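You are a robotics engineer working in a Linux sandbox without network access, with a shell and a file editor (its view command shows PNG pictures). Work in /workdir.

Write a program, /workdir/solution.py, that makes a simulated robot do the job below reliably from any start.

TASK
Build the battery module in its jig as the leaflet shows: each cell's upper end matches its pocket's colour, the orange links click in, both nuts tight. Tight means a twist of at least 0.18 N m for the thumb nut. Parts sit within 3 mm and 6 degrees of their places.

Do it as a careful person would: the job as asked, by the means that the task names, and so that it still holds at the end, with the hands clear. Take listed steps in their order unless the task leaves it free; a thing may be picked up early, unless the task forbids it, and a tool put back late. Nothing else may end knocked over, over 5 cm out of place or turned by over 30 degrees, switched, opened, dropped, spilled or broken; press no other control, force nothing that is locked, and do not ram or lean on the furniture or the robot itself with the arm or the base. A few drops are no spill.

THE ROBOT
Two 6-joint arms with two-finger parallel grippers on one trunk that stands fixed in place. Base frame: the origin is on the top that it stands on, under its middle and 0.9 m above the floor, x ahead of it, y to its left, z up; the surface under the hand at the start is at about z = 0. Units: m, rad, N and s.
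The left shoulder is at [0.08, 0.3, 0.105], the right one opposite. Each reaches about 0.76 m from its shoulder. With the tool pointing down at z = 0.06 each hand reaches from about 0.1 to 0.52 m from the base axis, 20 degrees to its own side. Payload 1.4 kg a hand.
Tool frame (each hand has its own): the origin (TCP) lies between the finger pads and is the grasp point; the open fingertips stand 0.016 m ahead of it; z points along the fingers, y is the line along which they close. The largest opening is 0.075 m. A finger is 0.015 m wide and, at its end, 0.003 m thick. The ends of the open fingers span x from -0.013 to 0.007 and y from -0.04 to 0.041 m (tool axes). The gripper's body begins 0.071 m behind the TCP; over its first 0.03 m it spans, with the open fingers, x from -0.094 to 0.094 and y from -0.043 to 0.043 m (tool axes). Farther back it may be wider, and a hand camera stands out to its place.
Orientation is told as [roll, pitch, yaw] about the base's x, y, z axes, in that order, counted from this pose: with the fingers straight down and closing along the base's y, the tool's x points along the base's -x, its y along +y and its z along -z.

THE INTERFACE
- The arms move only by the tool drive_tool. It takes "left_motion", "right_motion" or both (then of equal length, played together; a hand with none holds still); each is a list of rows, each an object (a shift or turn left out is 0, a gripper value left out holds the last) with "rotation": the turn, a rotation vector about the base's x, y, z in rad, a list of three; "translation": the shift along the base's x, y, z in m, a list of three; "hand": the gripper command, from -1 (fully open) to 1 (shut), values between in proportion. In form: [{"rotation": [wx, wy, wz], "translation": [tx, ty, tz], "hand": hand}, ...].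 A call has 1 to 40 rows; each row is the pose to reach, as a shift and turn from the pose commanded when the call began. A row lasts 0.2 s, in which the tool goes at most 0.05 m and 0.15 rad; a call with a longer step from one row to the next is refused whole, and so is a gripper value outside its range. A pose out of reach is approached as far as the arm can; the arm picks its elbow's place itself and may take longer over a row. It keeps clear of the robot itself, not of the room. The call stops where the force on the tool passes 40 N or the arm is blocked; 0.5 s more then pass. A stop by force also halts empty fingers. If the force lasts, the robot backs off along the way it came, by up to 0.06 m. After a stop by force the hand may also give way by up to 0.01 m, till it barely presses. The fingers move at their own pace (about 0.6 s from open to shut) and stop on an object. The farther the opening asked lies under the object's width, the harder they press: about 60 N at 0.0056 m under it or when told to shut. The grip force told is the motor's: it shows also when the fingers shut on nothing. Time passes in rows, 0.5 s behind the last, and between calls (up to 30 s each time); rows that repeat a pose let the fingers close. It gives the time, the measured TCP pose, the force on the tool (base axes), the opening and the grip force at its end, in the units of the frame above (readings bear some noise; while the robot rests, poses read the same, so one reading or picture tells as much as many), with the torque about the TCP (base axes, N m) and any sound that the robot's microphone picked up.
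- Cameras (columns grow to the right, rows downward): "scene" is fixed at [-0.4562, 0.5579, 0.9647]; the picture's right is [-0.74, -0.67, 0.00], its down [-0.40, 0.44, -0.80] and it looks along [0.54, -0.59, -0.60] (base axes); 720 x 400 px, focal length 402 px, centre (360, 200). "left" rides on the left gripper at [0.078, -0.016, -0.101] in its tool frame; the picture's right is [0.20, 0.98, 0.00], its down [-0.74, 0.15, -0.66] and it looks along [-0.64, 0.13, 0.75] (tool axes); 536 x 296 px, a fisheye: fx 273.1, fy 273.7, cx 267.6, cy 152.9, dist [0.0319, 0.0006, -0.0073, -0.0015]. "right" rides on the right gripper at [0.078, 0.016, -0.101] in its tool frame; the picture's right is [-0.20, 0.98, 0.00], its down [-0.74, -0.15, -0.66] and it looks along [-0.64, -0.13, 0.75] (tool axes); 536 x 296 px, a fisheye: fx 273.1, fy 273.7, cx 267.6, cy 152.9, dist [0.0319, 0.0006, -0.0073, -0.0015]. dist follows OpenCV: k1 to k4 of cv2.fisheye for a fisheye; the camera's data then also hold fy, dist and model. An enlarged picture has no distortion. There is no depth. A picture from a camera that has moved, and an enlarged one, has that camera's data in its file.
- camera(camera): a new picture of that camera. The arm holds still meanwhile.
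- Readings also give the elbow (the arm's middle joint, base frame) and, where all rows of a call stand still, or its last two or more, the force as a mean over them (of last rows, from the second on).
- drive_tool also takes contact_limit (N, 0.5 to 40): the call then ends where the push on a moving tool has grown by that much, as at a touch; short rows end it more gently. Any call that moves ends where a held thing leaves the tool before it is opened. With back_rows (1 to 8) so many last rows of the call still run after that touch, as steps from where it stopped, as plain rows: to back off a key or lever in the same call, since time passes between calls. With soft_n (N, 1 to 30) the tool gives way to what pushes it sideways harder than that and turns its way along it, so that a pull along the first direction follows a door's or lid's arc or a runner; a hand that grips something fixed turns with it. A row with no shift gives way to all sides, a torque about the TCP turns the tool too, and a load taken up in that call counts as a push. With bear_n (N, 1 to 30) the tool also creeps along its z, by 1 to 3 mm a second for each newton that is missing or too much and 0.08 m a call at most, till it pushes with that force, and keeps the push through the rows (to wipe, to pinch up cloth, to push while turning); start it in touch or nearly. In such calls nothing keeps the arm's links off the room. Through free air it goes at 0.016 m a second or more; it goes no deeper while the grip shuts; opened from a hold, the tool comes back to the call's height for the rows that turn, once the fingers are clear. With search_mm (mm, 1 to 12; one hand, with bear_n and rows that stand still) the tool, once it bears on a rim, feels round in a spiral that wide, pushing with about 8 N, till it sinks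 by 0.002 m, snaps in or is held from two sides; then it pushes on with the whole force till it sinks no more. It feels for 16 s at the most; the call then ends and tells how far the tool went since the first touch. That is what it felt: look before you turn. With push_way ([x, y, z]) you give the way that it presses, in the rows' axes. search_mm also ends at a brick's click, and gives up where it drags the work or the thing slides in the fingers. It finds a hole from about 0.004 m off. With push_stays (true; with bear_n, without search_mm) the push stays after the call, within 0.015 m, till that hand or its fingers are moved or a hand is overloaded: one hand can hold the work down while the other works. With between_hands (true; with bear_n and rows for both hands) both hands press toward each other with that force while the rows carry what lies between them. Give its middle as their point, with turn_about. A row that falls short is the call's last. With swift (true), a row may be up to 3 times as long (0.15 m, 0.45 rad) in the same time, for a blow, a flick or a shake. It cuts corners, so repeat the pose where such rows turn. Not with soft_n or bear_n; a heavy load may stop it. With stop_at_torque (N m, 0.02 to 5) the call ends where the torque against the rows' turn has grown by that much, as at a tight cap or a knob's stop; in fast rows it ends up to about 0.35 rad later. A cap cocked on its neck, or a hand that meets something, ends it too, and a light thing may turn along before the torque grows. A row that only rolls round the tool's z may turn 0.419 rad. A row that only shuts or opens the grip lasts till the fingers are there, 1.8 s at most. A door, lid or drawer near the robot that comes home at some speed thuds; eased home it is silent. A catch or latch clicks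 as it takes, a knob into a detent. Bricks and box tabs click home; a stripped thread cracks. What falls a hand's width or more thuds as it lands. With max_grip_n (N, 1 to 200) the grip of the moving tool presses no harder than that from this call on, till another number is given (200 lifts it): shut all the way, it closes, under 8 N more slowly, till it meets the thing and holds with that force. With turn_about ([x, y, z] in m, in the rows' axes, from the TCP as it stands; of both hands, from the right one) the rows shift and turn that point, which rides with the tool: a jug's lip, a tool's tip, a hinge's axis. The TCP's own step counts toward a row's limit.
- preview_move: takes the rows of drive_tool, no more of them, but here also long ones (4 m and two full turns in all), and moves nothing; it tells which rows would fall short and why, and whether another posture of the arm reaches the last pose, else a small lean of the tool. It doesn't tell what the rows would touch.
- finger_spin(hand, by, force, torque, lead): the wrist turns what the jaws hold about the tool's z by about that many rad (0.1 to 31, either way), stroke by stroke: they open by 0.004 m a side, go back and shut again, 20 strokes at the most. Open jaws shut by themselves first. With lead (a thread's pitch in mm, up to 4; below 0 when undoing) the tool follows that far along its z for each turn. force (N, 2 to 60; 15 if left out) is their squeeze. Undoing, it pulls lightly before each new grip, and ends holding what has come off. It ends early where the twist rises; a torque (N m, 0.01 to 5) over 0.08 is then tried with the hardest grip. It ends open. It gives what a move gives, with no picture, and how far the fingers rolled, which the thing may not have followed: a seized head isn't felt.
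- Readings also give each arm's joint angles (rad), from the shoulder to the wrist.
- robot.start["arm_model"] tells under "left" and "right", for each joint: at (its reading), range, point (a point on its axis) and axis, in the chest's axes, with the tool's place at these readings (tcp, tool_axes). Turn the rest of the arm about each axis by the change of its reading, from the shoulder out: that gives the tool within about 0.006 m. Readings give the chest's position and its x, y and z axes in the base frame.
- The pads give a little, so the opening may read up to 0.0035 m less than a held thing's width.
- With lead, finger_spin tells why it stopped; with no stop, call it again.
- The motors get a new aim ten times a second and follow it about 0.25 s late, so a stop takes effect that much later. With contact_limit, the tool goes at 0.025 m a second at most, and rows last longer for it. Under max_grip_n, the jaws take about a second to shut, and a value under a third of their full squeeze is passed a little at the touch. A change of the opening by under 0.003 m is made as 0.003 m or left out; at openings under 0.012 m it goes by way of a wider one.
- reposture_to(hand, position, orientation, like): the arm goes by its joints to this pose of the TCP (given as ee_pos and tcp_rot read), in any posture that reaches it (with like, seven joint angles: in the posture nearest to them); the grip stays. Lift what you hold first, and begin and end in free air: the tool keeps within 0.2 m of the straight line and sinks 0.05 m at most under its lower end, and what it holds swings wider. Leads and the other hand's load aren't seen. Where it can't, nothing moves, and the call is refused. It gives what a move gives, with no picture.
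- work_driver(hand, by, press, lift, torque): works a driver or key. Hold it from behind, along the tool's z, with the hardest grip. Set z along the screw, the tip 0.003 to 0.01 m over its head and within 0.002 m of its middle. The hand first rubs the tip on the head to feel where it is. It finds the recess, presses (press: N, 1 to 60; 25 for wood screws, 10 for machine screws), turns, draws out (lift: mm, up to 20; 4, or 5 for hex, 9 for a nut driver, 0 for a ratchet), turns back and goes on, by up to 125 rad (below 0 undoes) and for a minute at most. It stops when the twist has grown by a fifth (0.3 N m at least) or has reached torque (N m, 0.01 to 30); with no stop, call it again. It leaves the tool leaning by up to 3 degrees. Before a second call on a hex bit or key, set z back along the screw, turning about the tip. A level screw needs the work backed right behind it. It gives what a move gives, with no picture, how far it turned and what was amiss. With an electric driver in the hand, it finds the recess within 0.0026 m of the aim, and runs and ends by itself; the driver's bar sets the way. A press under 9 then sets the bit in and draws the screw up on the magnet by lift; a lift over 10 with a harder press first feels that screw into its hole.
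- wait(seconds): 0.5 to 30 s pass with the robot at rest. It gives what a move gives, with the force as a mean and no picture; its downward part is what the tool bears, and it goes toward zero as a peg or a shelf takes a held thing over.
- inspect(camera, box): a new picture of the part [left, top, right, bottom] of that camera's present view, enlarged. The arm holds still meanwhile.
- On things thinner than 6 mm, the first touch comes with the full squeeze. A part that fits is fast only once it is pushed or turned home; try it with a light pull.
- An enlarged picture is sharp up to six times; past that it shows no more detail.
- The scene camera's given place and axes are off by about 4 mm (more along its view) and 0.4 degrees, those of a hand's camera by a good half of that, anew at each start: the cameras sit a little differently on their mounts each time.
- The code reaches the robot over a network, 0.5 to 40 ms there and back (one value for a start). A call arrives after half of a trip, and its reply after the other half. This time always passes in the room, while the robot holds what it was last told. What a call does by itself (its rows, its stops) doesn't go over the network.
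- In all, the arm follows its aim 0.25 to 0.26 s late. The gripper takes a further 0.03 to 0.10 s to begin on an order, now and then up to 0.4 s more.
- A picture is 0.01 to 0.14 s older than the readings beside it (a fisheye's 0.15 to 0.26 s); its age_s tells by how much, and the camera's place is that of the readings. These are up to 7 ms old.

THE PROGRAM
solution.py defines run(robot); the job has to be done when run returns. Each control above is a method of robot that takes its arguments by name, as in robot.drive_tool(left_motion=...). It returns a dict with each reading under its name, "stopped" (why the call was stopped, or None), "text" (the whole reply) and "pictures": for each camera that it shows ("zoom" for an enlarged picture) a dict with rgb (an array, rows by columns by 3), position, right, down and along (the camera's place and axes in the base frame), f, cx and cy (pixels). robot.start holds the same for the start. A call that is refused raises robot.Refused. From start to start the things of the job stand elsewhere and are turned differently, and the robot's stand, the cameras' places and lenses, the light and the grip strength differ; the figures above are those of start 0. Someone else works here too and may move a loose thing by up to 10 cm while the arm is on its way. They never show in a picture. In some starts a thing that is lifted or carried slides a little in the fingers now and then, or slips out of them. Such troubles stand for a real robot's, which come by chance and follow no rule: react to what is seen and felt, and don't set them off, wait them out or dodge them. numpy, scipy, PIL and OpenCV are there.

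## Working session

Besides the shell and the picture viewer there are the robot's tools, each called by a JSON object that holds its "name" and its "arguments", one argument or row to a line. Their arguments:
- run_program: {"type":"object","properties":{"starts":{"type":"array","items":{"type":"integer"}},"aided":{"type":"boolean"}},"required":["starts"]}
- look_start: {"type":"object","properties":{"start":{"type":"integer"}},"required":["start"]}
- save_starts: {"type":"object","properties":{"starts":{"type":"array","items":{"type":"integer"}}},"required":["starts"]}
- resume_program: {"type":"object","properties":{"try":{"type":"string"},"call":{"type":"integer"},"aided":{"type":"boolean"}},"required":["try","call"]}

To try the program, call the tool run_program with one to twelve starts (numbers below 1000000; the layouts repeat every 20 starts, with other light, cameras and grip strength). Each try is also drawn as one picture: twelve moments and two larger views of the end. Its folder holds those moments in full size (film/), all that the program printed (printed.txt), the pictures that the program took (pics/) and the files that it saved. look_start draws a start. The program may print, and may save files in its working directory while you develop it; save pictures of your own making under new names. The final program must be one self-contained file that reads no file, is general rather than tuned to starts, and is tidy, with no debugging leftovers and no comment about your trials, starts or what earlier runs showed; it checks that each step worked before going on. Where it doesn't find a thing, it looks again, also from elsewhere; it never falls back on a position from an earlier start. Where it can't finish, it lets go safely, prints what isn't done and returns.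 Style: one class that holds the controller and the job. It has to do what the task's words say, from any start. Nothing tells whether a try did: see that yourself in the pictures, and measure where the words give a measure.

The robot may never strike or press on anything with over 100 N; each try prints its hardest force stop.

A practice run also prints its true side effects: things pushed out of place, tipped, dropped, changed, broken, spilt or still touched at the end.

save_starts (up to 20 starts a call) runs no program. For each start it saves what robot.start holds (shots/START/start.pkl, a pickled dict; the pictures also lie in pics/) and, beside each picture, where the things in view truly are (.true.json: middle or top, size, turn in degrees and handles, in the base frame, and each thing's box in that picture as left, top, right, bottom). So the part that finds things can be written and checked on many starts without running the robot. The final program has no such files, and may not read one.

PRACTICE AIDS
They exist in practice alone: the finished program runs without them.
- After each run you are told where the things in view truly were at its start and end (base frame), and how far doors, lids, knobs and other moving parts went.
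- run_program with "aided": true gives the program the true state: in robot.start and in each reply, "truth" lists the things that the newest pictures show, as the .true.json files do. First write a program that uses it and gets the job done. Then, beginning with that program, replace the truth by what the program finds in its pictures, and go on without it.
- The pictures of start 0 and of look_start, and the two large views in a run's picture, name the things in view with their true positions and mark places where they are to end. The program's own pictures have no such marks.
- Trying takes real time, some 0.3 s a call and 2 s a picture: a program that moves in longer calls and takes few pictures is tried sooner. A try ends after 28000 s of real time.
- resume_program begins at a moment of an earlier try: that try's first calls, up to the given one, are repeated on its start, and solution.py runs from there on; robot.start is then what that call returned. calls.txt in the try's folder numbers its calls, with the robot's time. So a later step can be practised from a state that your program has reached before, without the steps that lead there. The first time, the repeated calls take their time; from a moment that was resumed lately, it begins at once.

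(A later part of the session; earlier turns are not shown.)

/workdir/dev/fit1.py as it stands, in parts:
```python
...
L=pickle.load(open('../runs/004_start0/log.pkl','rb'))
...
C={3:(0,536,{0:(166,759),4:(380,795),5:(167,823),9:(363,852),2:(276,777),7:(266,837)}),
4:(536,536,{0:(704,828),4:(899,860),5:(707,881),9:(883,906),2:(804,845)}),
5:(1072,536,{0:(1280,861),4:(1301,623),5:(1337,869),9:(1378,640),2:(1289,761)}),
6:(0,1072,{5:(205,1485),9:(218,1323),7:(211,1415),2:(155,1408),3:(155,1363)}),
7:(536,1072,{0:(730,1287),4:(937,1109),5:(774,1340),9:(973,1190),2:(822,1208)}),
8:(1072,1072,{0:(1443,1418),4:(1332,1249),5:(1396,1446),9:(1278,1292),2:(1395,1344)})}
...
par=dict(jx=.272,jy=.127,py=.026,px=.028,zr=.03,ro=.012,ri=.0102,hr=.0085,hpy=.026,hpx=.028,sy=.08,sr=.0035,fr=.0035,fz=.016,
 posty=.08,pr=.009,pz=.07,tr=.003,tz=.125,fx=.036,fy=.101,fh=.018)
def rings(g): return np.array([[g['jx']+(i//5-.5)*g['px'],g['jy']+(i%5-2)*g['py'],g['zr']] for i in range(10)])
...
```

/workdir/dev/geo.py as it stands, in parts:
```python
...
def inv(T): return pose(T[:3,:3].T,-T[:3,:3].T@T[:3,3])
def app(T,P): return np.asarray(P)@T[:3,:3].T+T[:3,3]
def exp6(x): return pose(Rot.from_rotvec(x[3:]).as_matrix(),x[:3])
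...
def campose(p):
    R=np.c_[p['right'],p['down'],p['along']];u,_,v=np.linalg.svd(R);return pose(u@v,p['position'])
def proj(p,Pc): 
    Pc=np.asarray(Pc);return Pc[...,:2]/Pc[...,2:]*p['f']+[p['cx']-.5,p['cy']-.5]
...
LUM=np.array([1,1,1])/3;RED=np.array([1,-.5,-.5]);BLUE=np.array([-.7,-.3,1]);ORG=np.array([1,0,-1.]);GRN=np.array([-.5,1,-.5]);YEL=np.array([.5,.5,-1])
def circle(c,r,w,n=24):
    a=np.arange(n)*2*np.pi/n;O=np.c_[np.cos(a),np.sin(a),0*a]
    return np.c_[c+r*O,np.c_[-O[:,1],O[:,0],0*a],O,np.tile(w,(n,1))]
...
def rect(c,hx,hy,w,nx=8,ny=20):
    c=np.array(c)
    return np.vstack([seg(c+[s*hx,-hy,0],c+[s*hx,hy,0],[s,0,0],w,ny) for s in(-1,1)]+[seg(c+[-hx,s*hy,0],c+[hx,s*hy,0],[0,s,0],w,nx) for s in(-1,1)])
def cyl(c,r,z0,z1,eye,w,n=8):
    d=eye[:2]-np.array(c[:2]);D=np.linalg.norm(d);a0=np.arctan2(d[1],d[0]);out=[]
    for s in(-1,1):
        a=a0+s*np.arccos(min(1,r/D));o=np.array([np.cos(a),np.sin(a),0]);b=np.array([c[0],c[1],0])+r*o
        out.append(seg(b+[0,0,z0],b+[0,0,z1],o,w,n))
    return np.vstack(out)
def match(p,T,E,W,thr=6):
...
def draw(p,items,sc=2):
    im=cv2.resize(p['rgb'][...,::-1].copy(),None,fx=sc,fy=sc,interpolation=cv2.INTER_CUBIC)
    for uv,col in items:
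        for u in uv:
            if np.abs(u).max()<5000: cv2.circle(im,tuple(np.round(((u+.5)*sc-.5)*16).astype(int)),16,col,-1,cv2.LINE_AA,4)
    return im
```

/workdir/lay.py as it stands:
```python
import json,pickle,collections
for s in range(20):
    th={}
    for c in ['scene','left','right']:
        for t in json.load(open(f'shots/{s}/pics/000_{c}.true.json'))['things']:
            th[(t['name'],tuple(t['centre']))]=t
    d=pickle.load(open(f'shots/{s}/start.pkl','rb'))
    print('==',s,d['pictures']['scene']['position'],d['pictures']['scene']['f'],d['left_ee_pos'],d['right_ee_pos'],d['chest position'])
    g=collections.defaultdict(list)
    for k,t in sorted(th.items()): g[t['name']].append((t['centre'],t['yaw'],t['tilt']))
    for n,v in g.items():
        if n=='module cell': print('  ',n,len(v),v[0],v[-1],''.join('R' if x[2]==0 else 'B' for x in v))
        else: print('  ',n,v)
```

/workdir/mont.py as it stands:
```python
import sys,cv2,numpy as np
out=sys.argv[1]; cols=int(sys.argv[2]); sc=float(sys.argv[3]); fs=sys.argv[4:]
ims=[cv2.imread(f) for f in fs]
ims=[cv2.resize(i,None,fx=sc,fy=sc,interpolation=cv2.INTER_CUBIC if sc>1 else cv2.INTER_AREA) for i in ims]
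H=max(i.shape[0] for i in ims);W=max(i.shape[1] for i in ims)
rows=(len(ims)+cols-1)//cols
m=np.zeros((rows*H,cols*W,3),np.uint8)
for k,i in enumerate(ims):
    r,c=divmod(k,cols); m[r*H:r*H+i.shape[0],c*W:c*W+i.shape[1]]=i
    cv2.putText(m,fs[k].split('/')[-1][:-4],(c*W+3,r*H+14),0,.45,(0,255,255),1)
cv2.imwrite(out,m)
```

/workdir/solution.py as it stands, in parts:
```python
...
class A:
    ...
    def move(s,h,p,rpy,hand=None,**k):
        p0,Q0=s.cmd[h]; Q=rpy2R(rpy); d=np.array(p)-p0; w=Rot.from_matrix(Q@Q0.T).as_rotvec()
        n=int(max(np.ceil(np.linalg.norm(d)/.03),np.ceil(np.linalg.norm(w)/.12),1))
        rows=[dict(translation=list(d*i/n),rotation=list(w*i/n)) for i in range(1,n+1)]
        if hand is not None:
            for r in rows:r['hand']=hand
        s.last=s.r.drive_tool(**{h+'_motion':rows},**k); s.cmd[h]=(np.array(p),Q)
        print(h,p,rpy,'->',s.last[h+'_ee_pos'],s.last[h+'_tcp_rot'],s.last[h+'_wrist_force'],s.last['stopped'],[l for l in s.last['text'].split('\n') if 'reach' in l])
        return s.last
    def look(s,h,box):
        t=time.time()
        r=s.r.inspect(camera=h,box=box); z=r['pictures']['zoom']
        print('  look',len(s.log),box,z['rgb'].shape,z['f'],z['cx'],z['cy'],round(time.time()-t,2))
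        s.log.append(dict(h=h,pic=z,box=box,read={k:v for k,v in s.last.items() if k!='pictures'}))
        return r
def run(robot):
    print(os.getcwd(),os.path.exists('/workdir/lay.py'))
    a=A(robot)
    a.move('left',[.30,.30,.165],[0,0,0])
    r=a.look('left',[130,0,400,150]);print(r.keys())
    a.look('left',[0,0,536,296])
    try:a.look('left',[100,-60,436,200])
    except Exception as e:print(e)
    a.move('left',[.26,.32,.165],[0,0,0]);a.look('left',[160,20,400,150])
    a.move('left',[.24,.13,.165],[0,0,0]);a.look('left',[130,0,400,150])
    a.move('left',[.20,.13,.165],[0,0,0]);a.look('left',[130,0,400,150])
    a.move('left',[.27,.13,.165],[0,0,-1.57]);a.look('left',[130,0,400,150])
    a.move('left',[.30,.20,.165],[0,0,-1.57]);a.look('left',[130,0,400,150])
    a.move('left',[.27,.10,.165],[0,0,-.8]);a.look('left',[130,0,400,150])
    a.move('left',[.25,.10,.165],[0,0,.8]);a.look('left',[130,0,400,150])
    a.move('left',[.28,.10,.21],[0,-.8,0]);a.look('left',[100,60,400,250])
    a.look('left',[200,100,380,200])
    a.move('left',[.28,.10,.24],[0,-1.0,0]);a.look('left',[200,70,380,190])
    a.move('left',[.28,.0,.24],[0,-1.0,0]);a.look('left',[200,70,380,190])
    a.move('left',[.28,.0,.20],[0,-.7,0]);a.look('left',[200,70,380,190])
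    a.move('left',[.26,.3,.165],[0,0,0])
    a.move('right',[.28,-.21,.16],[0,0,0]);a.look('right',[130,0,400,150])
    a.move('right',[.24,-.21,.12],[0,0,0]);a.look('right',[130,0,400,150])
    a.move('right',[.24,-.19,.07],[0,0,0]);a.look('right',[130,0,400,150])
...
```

View /workdir/pics/m.png

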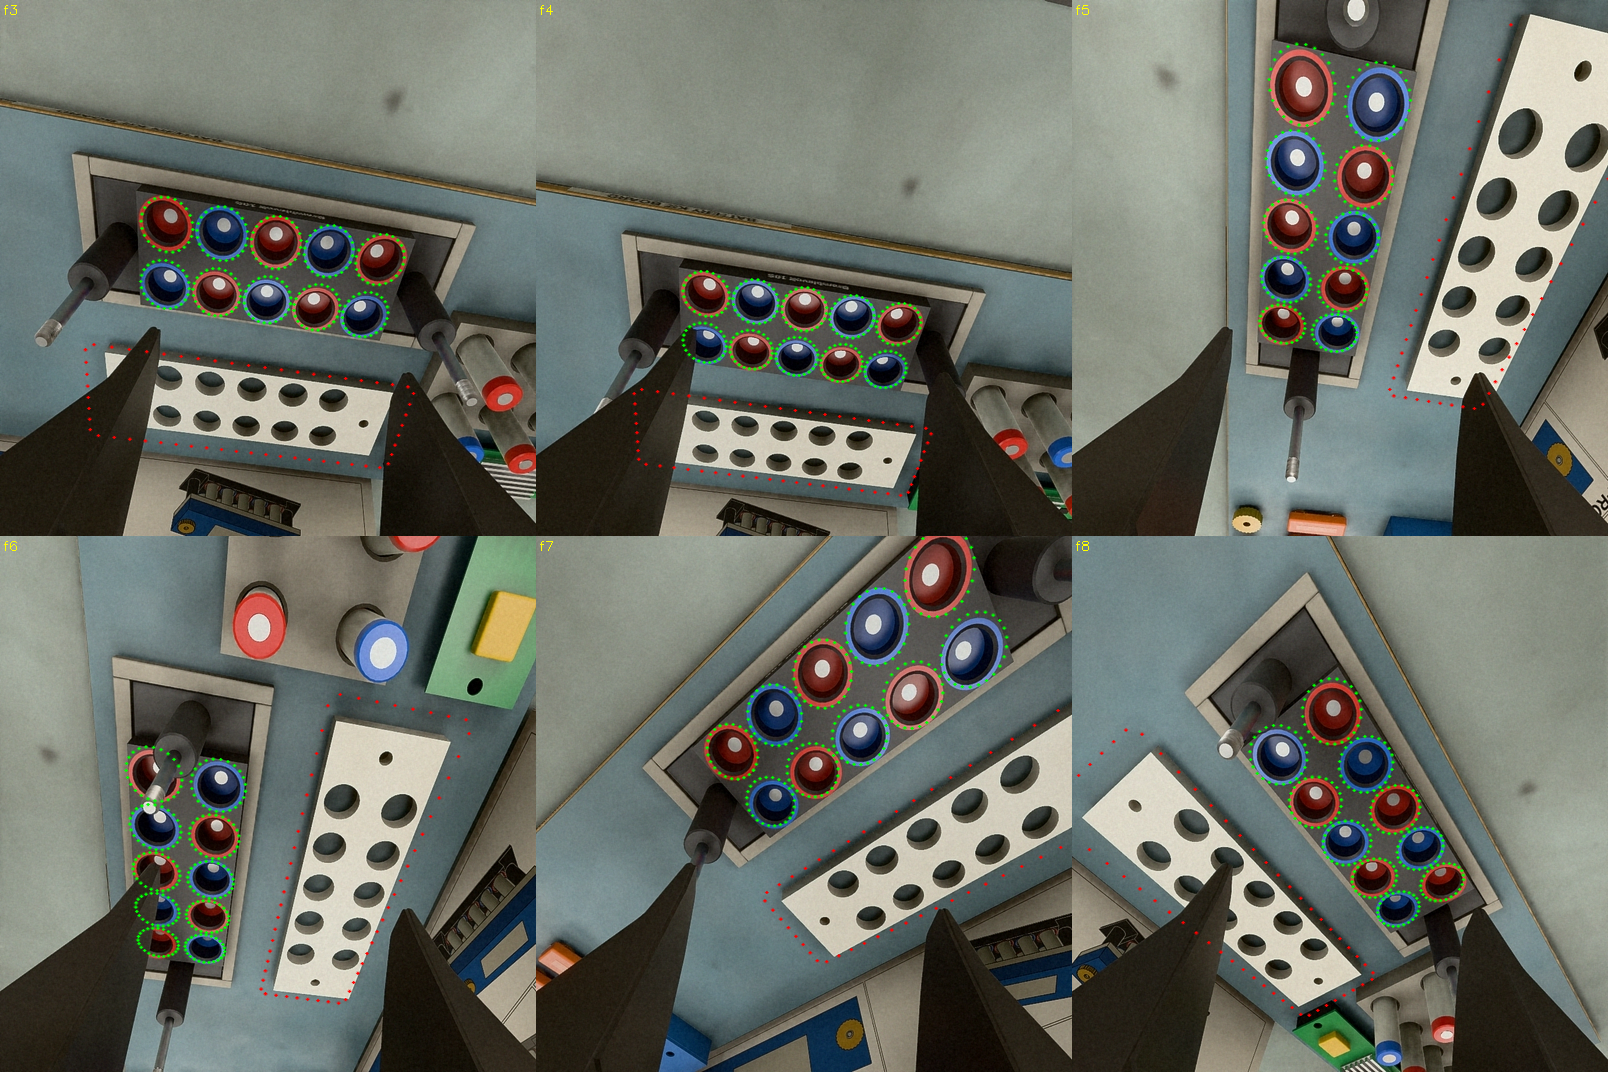

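```bash
cd /workdir/dev; cat > fit2.py <<'E'
exec(open('fit1.py').read().split('T={}')[0])
T,_=pickle.load(open('T1.pkl','rb'))
off={3:(0,0),4:(536,0),5:(1072,0),6:(0,536),7:(536,536),8:(1072,536)}
M={3:dict(mm=(106,353),mp=(395,393),pp=(375,456),tr=(44,340),tl=(471,401),sr=(87,283),sl=(434,332)),4:dict(mp=(915,433),pp=(897,489),sr=(636,353)),
5:dict(mm=(1408,388),mp=(1530,15),tr=(1292,478),tl=(1356,10),sr=(1299,408)),6:dict(mm=(274,990),pm=(349,998),mp=(336,721),pp=(450,741),tl=(149,807),sr=(170,1018),sl=(174,752)),
7:dict(mm=(782,902),pm=(834,957),sr=(703,849)),8:dict(mm=(1152,753),pm=(1083,817),mp=(1361,975),pp=(1299,1006),tr=(1226,750),sr=(1252,710))}
def pts(g): return dict(mm=(.326,.032,.024),mp=(.326,.222,.024),pp=(.386,.222,.024),pm=(.386,.032,.024),tr=(g['jx'],g['jy']-g['posty'],g['tz']),tl=(g['jx'],g['jy']+g['posty'],g['tz']),sr=(g['jx'],g['jy']-g['posty'],g['pz']),sl=(g['jx'],g['jy']+g['posty'],g['pz']))
free=['jx','jy','py','px','zr','posty','tz','pz'];ks=list(T)
def f(x):
    g=dict(par,**dict(zip(free,x)));o=[]
    for j,k in enumerate(ks):
        p=L[k]['pic'];Tk=exp6(x[len(free)+6*j:][:6])@T[k];ox,oy,d=C[k]
        o.append((proj(p,app(Tk,rings(g)[list(d)]))-(np.array(list(d.values()),float)-[ox,oy])).ravel())
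        o.append((proj(p,app(Tk,[pts(g)[n] for n in M[k]]))-(np.array(list(M[k].values()),float)-off[k])).ravel())
    return np.concatenate(o)
r=least_squares(f,np.r_[[par[n] for n in free],np.zeros(6*len(ks))],x_scale=.01);print(dict(zip(free,r.x.round(4))),np.abs(r.fun).max())
par.update(zip(free,r.x))
for j,k in enumerate(ks): T[k]=exp6(r.x[len(free)+6*j:][:6])@T[k]
par.update(hpy=par['py'],hpx=par['px'],sy=par['posty'],ro=.0128,ri=.011)
def model(g,eye):
    E={};R=rings(g)
    E['ro']=np.vstack([circle(c,g['ro'],RED if i%2==0 else BLUE) for i,c in enumerate(R)])
    E['ri']=np.vstack([circle(c,g['ri'],-(RED if i%2==0 else BLUE)) for i,c in enumerate(R)])
    E['fl']=np.vstack([circle(np.r_[c[:2],g['fz']],g['fr'],np.array([0,1.,0]),8) for i,c in enumerate(R)])
    E['hold']=rect([.356,.127,.024],.03,.095,LUM)
    E['holes']=np.vstack([circle(np.array([.356+(i//5-.5)*g['hpx'],.127+(i%5-2)*g['hpy'],.024]),g['hr'],-LUM) for i in range(10)])
    E['sh']=np.vstack([circle(np.array([.356,.127+s*g['sy'],.024]),g['sr'],-LUM,12) for s in(-1,1)])
    E['post']=np.vstack([cyl([g['jx'],g['jy']+s*g['posty']],g['pr'],.04,g['pz'],eye,-LUM) for s in(-1,1)])
    E['stud']=np.vstack([cyl([g['jx'],g['jy']+s*g['posty']],g['tr'],g['pz']+.015,g['tz']-.015,eye,-LUM) for s in(-1,1)])
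    return E
free=['jx','jy','py','px','zr','ro','ri','fz','fr','hpx','hpy','hr','sy','sr','posty','pr','tr']
for W in (6,4,3,2):
    ms={};eyes={k:inv(T[k])[:3,3] for k in ks}
    for k in ks: ms[k]=match(L[k]['pic'],T[k],np.vstack(list(model(par,eyes[k]).values())),W,8)
    def f(x):
        g=dict(par,**dict(zip(free,x)));o=[]
        for j,k in enumerate(ks):
            q,n,ok=ms[k];E=np.vstack(list(model(g,eyes[k]).values()))
            o.append(((proj(L[k]['pic'],app(exp6(x[len(free)+6*j:][:6])@T[k],E[:,:3]))-q)*n).sum(1)[ok])
        return np.concatenate(o)
    r=least_squares(f,np.r_[[par[n] for n in free],np.zeros(6*len(ks))],x_scale=.01,loss='cauchy',f_scale=W/6,max_nfev=15)
    print({a:round(float(b),5) for a,b in zip(free,r.x)},np.median(np.abs(r.fun)))
    par.update(zip(free,r.x))
    for j,k in enumerate(ks): T[k]=exp6(r.x[len(free)+6*j:][:6])@T[k]
for k in ks:
    p=L[k]['pic'];D=inv(T[k]);C0=campose(p);print(k,D[:3,3]-C0[:3,3],np.degrees(Rot.from_matrix(D[:3,:3]@C0[:3,:3].T).as_rotvec()))
    cv2.imwrite(f'../pics/f{k}.png',draw(p,[(proj(p,app(T[k],np.vstack(list(model(par,eyes[k]).values()))[:,:3])),(0,255,0))],2))
pickle.dump((T,par),open('T2.pkl','wb'))
E
time python3 fit2.py; cd ..; python3 mont.py pics/m.png 2 .9 pics/f[3568].png
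```

```text
{'jx': np.float64(0.2555), 'jy': np.float64(0.127), 'py': np.float64(0.0282), 'px': np.float64(0.0337), 'zr': np.float64(0.0297), 'posty': np.float64(0.0823), 'tz': np.float64(0.1246), 'pz': np.float64(0.0727)} 4.448399867657656
{'jx': 0.25602, 'jy': 0.12697, 'py': 0.02799, 'px': 0.033, 'zr': 0.03104, 'ro': 0.0132, 'ri': 0.01108, 'fz': 0.01715, 'fr': 0.00353, 'hpx': 0.033, 'hpy': 0.02799, 'hr': 0.00977, 'sy': 0.08196, 'sr': 0.00336, 'posty': 0.08204, 'pr': 0.00892, 'tr': 0.00273} 0.12159777831563323
{'jx': 0.25602, 'jy': 0.12701, 'py': 0.02798, 'px': 0.033, 'zr': 0.0311, 'ro': 0.0132, 'ri': 0.01108, 'fz': 0.01714, 'fr': 0.00356, 'hpx': 0.033, 'hpy': 0.02799, 'hr': 0.00981, 'sy': 0.08197, 'sr': 0.00341, 'posty': 0.082, 'pr': 0.00891, 'tr': 0.00272} 0.09807382332397346
{'jx': 0.25604, 'jy': 0.12699, 'py': 0.02798, 'px': 0.03299, 'zr': 0.03105, 'ro': 0.0132, 'ri': 0.01108, 'fz': 0.01708, 'fr': 0.00356, 'hpx': 0.033, 'hpy': 0.02798, 'hr': 0.0098, 'sy': 0.08194, 'sr': 0.00341, 'posty': 0.08199, 'pr': 0.0089, 'tr': 0.00272} 0.09435134999219368
{'jx': 0.25603, 'jy': 0.127, 'py': 0.02799, 'px': 0.033, 'zr': 0.03105, 'ro': 0.0132, 'ri': 0.01108, 'fz': 0.01706, 'fr': 0.00356, 'hpx': 0.033, 'hpy': 0.02799, 'hr': 0.0098, 'sy': 0.08195, 'sr': 0.0034, 'posty': 0.08201, 'pr': 0.0089, 'tr': 0.00271} 0.08727420641089839
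3 [-0.0002  0.0017 -0.0013] [-0.5297 -0.2443 -2.6206]
4 [ 0.0004  0.001  -0.0013] [-0.4961 -0.2573 -2.6031]
5 [ 0.001  -0.0039 -0.0021] [-0.068  -0.2348 -2.4052]
6 [ 0.0008 -0.005  -0.0014] [-0.262  -0.3566 -2.6849]
7 [ 0.0024 -0.0002 -0.0023] [-0.1842 -0.2102 -2.5698]
8 [-0.004   0.0013 -0.001 ] [-0.3902 -0.3615 -2.9005]
real	0m16.943s
user	0m19.441s
sys	0m0.108s
```

View /workdir/pics/m.png

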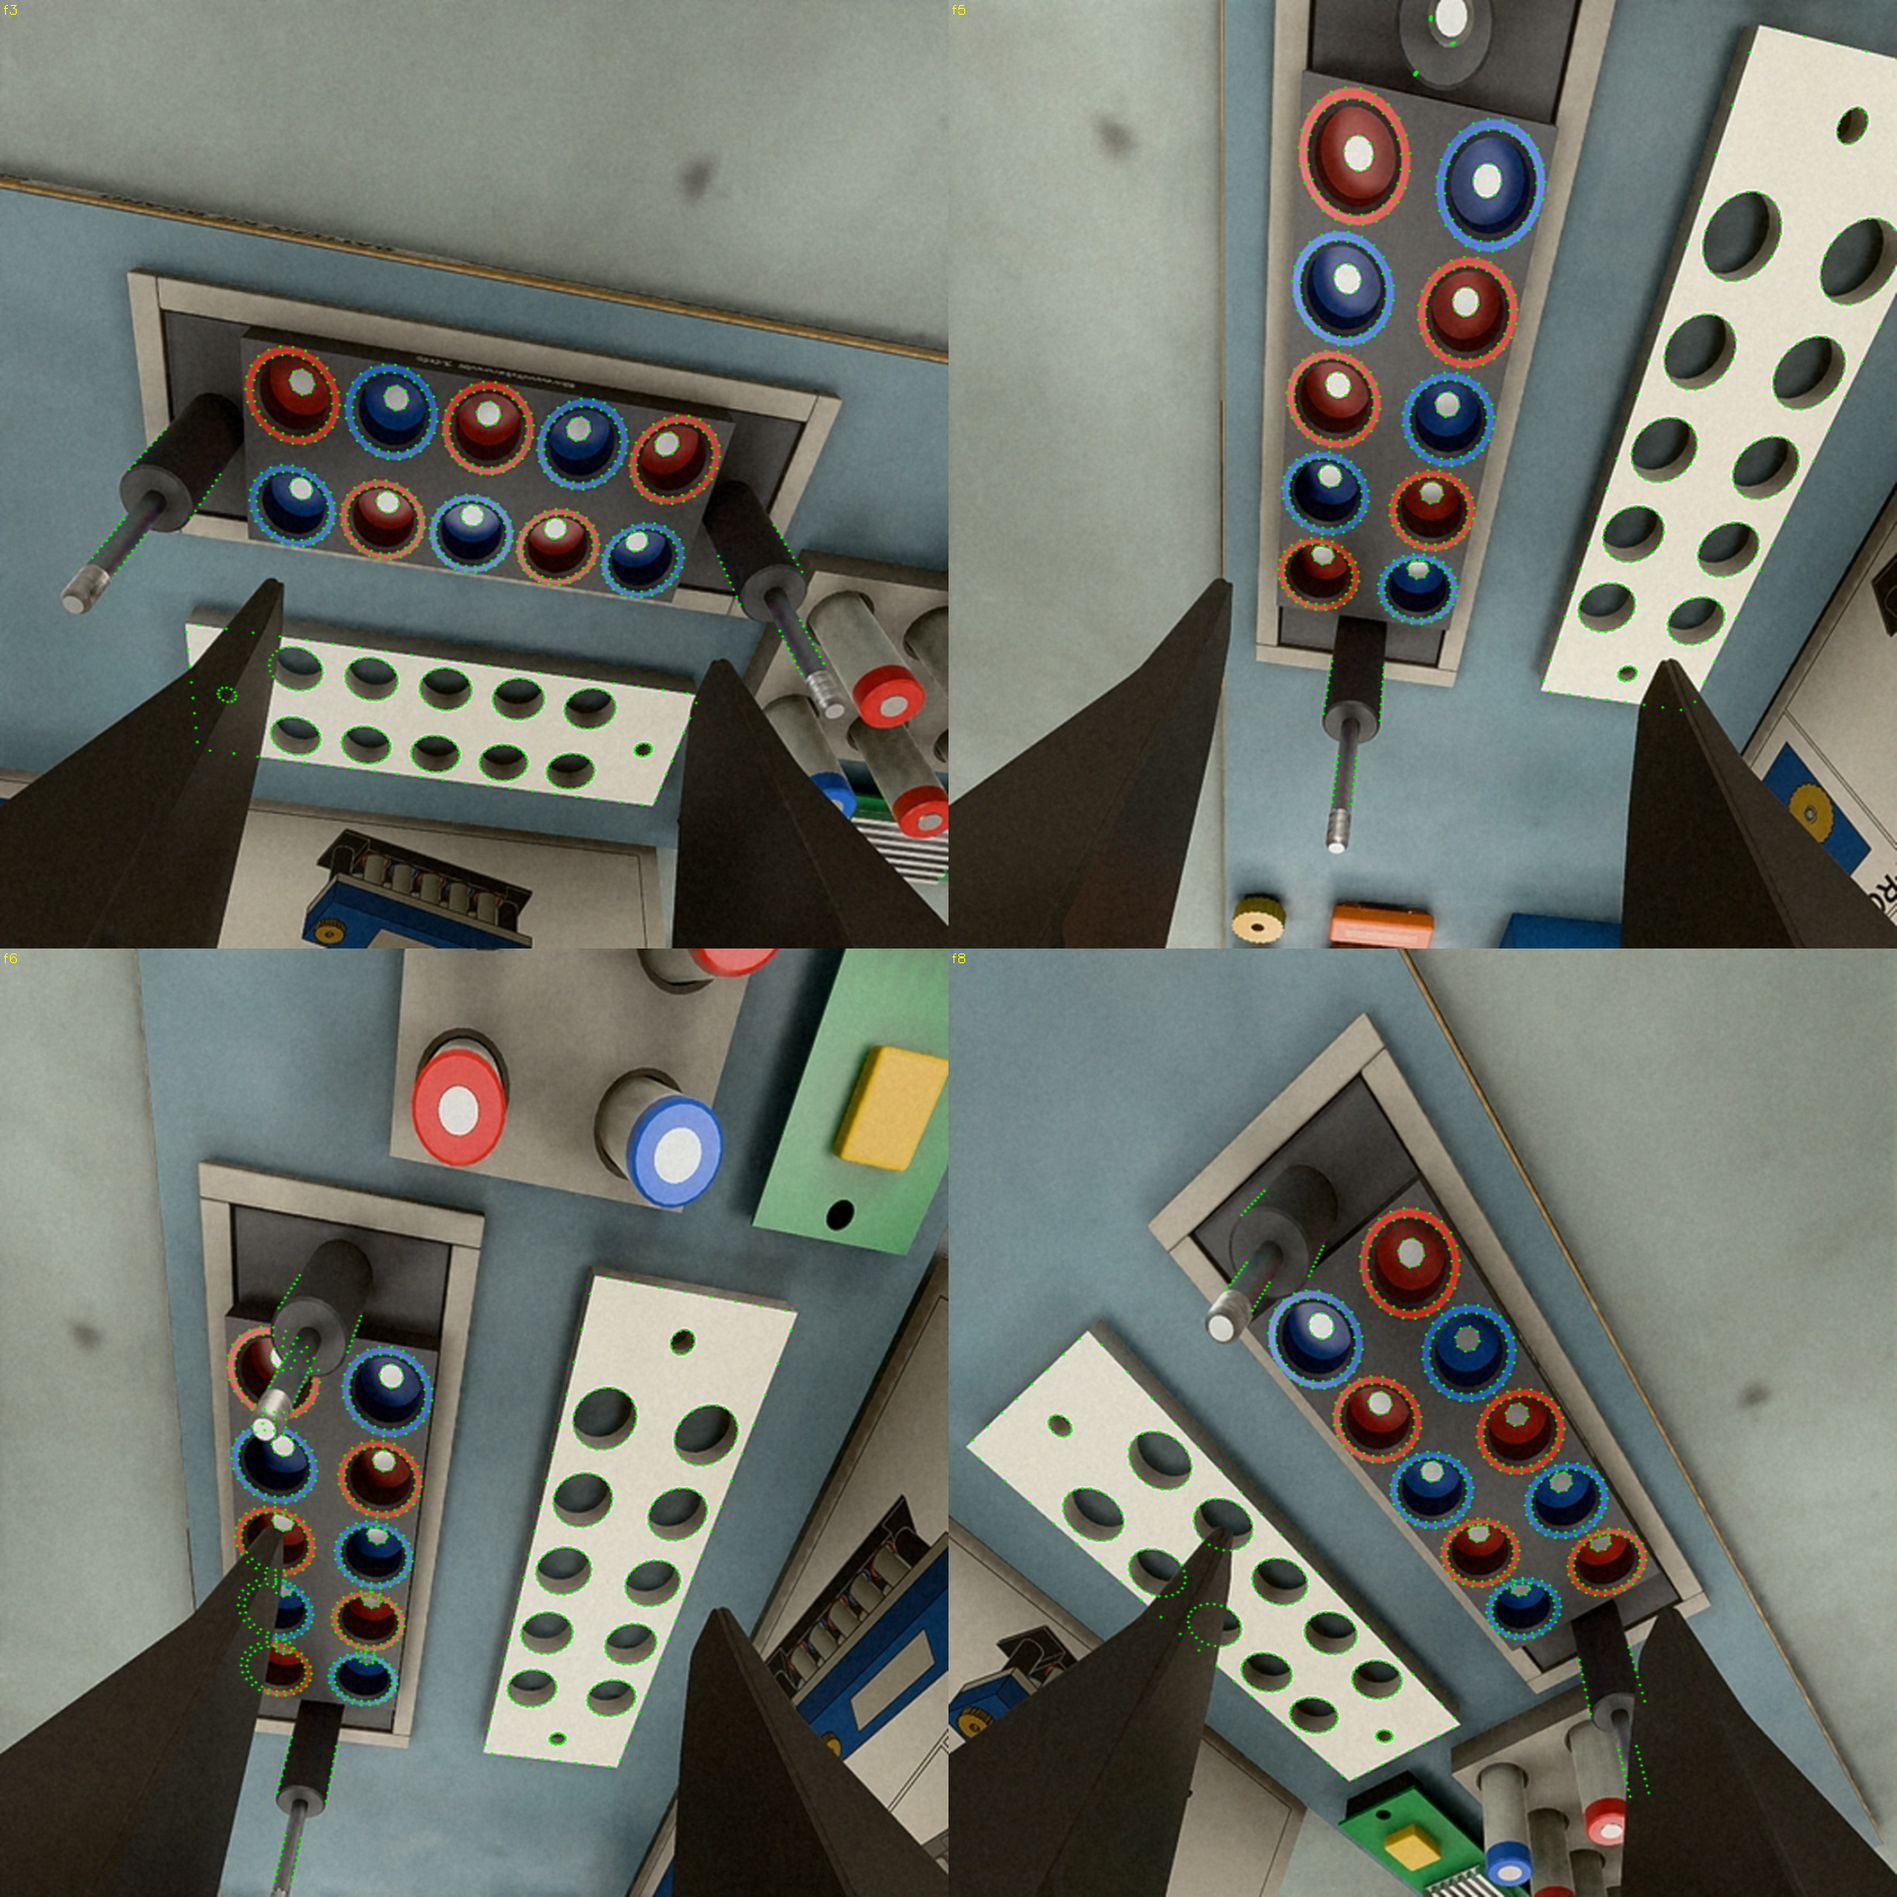

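```bash
cd /workdir; python3 - <<'E'
s=open('solution.py').read()
s=s[:s.index('def run(robot)')]
s=s.replace("        print(h,p,rpy","        if 0: print(h,p,rpy").replace("        print('  look'","        if 0: print('  look'")
open('dev/head.py','w').write(s)
s+='''
def run(robot):
    a=A(robot);B=[100,0,436,170];F=[100,60,436,220]
    a.move('left',[.22,.42,.165],[0,0,0]);a.move('right',[.22,-.40,.165],[0,0,0])
    for h,p in(('left',[.17,.52,.13]),('right',[.17,-.36,.13])):
        y=1.2 if h=='left' else 1.2
        for g in(-1,-.5,0,.5,1):
            a.move(h,p,[0,0,y],hand=g);a.last=robot.wait(seconds=.6);a.look(h,B)
        a.move(h,p,[0,0,y],hand=-1)
    a.move('left',[.24,.42,.165],[0,0,0])
    for p,y in [([.27,.33,.165],0),([.29,.27,.12],0),([.34,.27,.12],0),([.29,.22,.165],0),([.24,.13,.165],0),([.20,.13,.15],0),([.30,.13,.15],0),([.26,.0,.15],0),([.28,-.04,.08],0),([.28,-.04,.15],.3),([.26,.07,.165],.8),([.26,.1,.165],-.8),([.26,.13,.165],-1.57),([.355,.13,.15],-1.57),([.355,.13,.06],-1.57),([.355,.13,.15],-1.57),([.38,.27,.13],-1.57),([.30,.22,.165],-1.57),([.26,.13,.165],-1.57),([.24,.13,.165],0),([.26,.33,.165],0)]:
        a.move('left',p,[0,0,y]);a.look('left',B)
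    for p,y in [([.27,-.21,.165],0),([.32,-.21,.12],0),([.28,-.17,.07],0),([.28,-.12,.12],0),([.28,-.04,.15],0),([.28,-.04,.07],0),([.28,-.04,.15],.8),([.25,-.02,.15],1.57),([.33,-.15,.12],1.57),([.38,-.21,.10],1.57),([.33,-.28,.15],1.57),([.27,-.21,.165],0)]:
        a.move('right',p,[0,0,y]);a.look('right',B)
    pickle.dump((a.log,{k:v for k,v in robot.start.items() if k!='pictures'}),open('log.pkl','wb'))
'''
open('solution.py','w').write(s)
E
```

```text
(no output)
```

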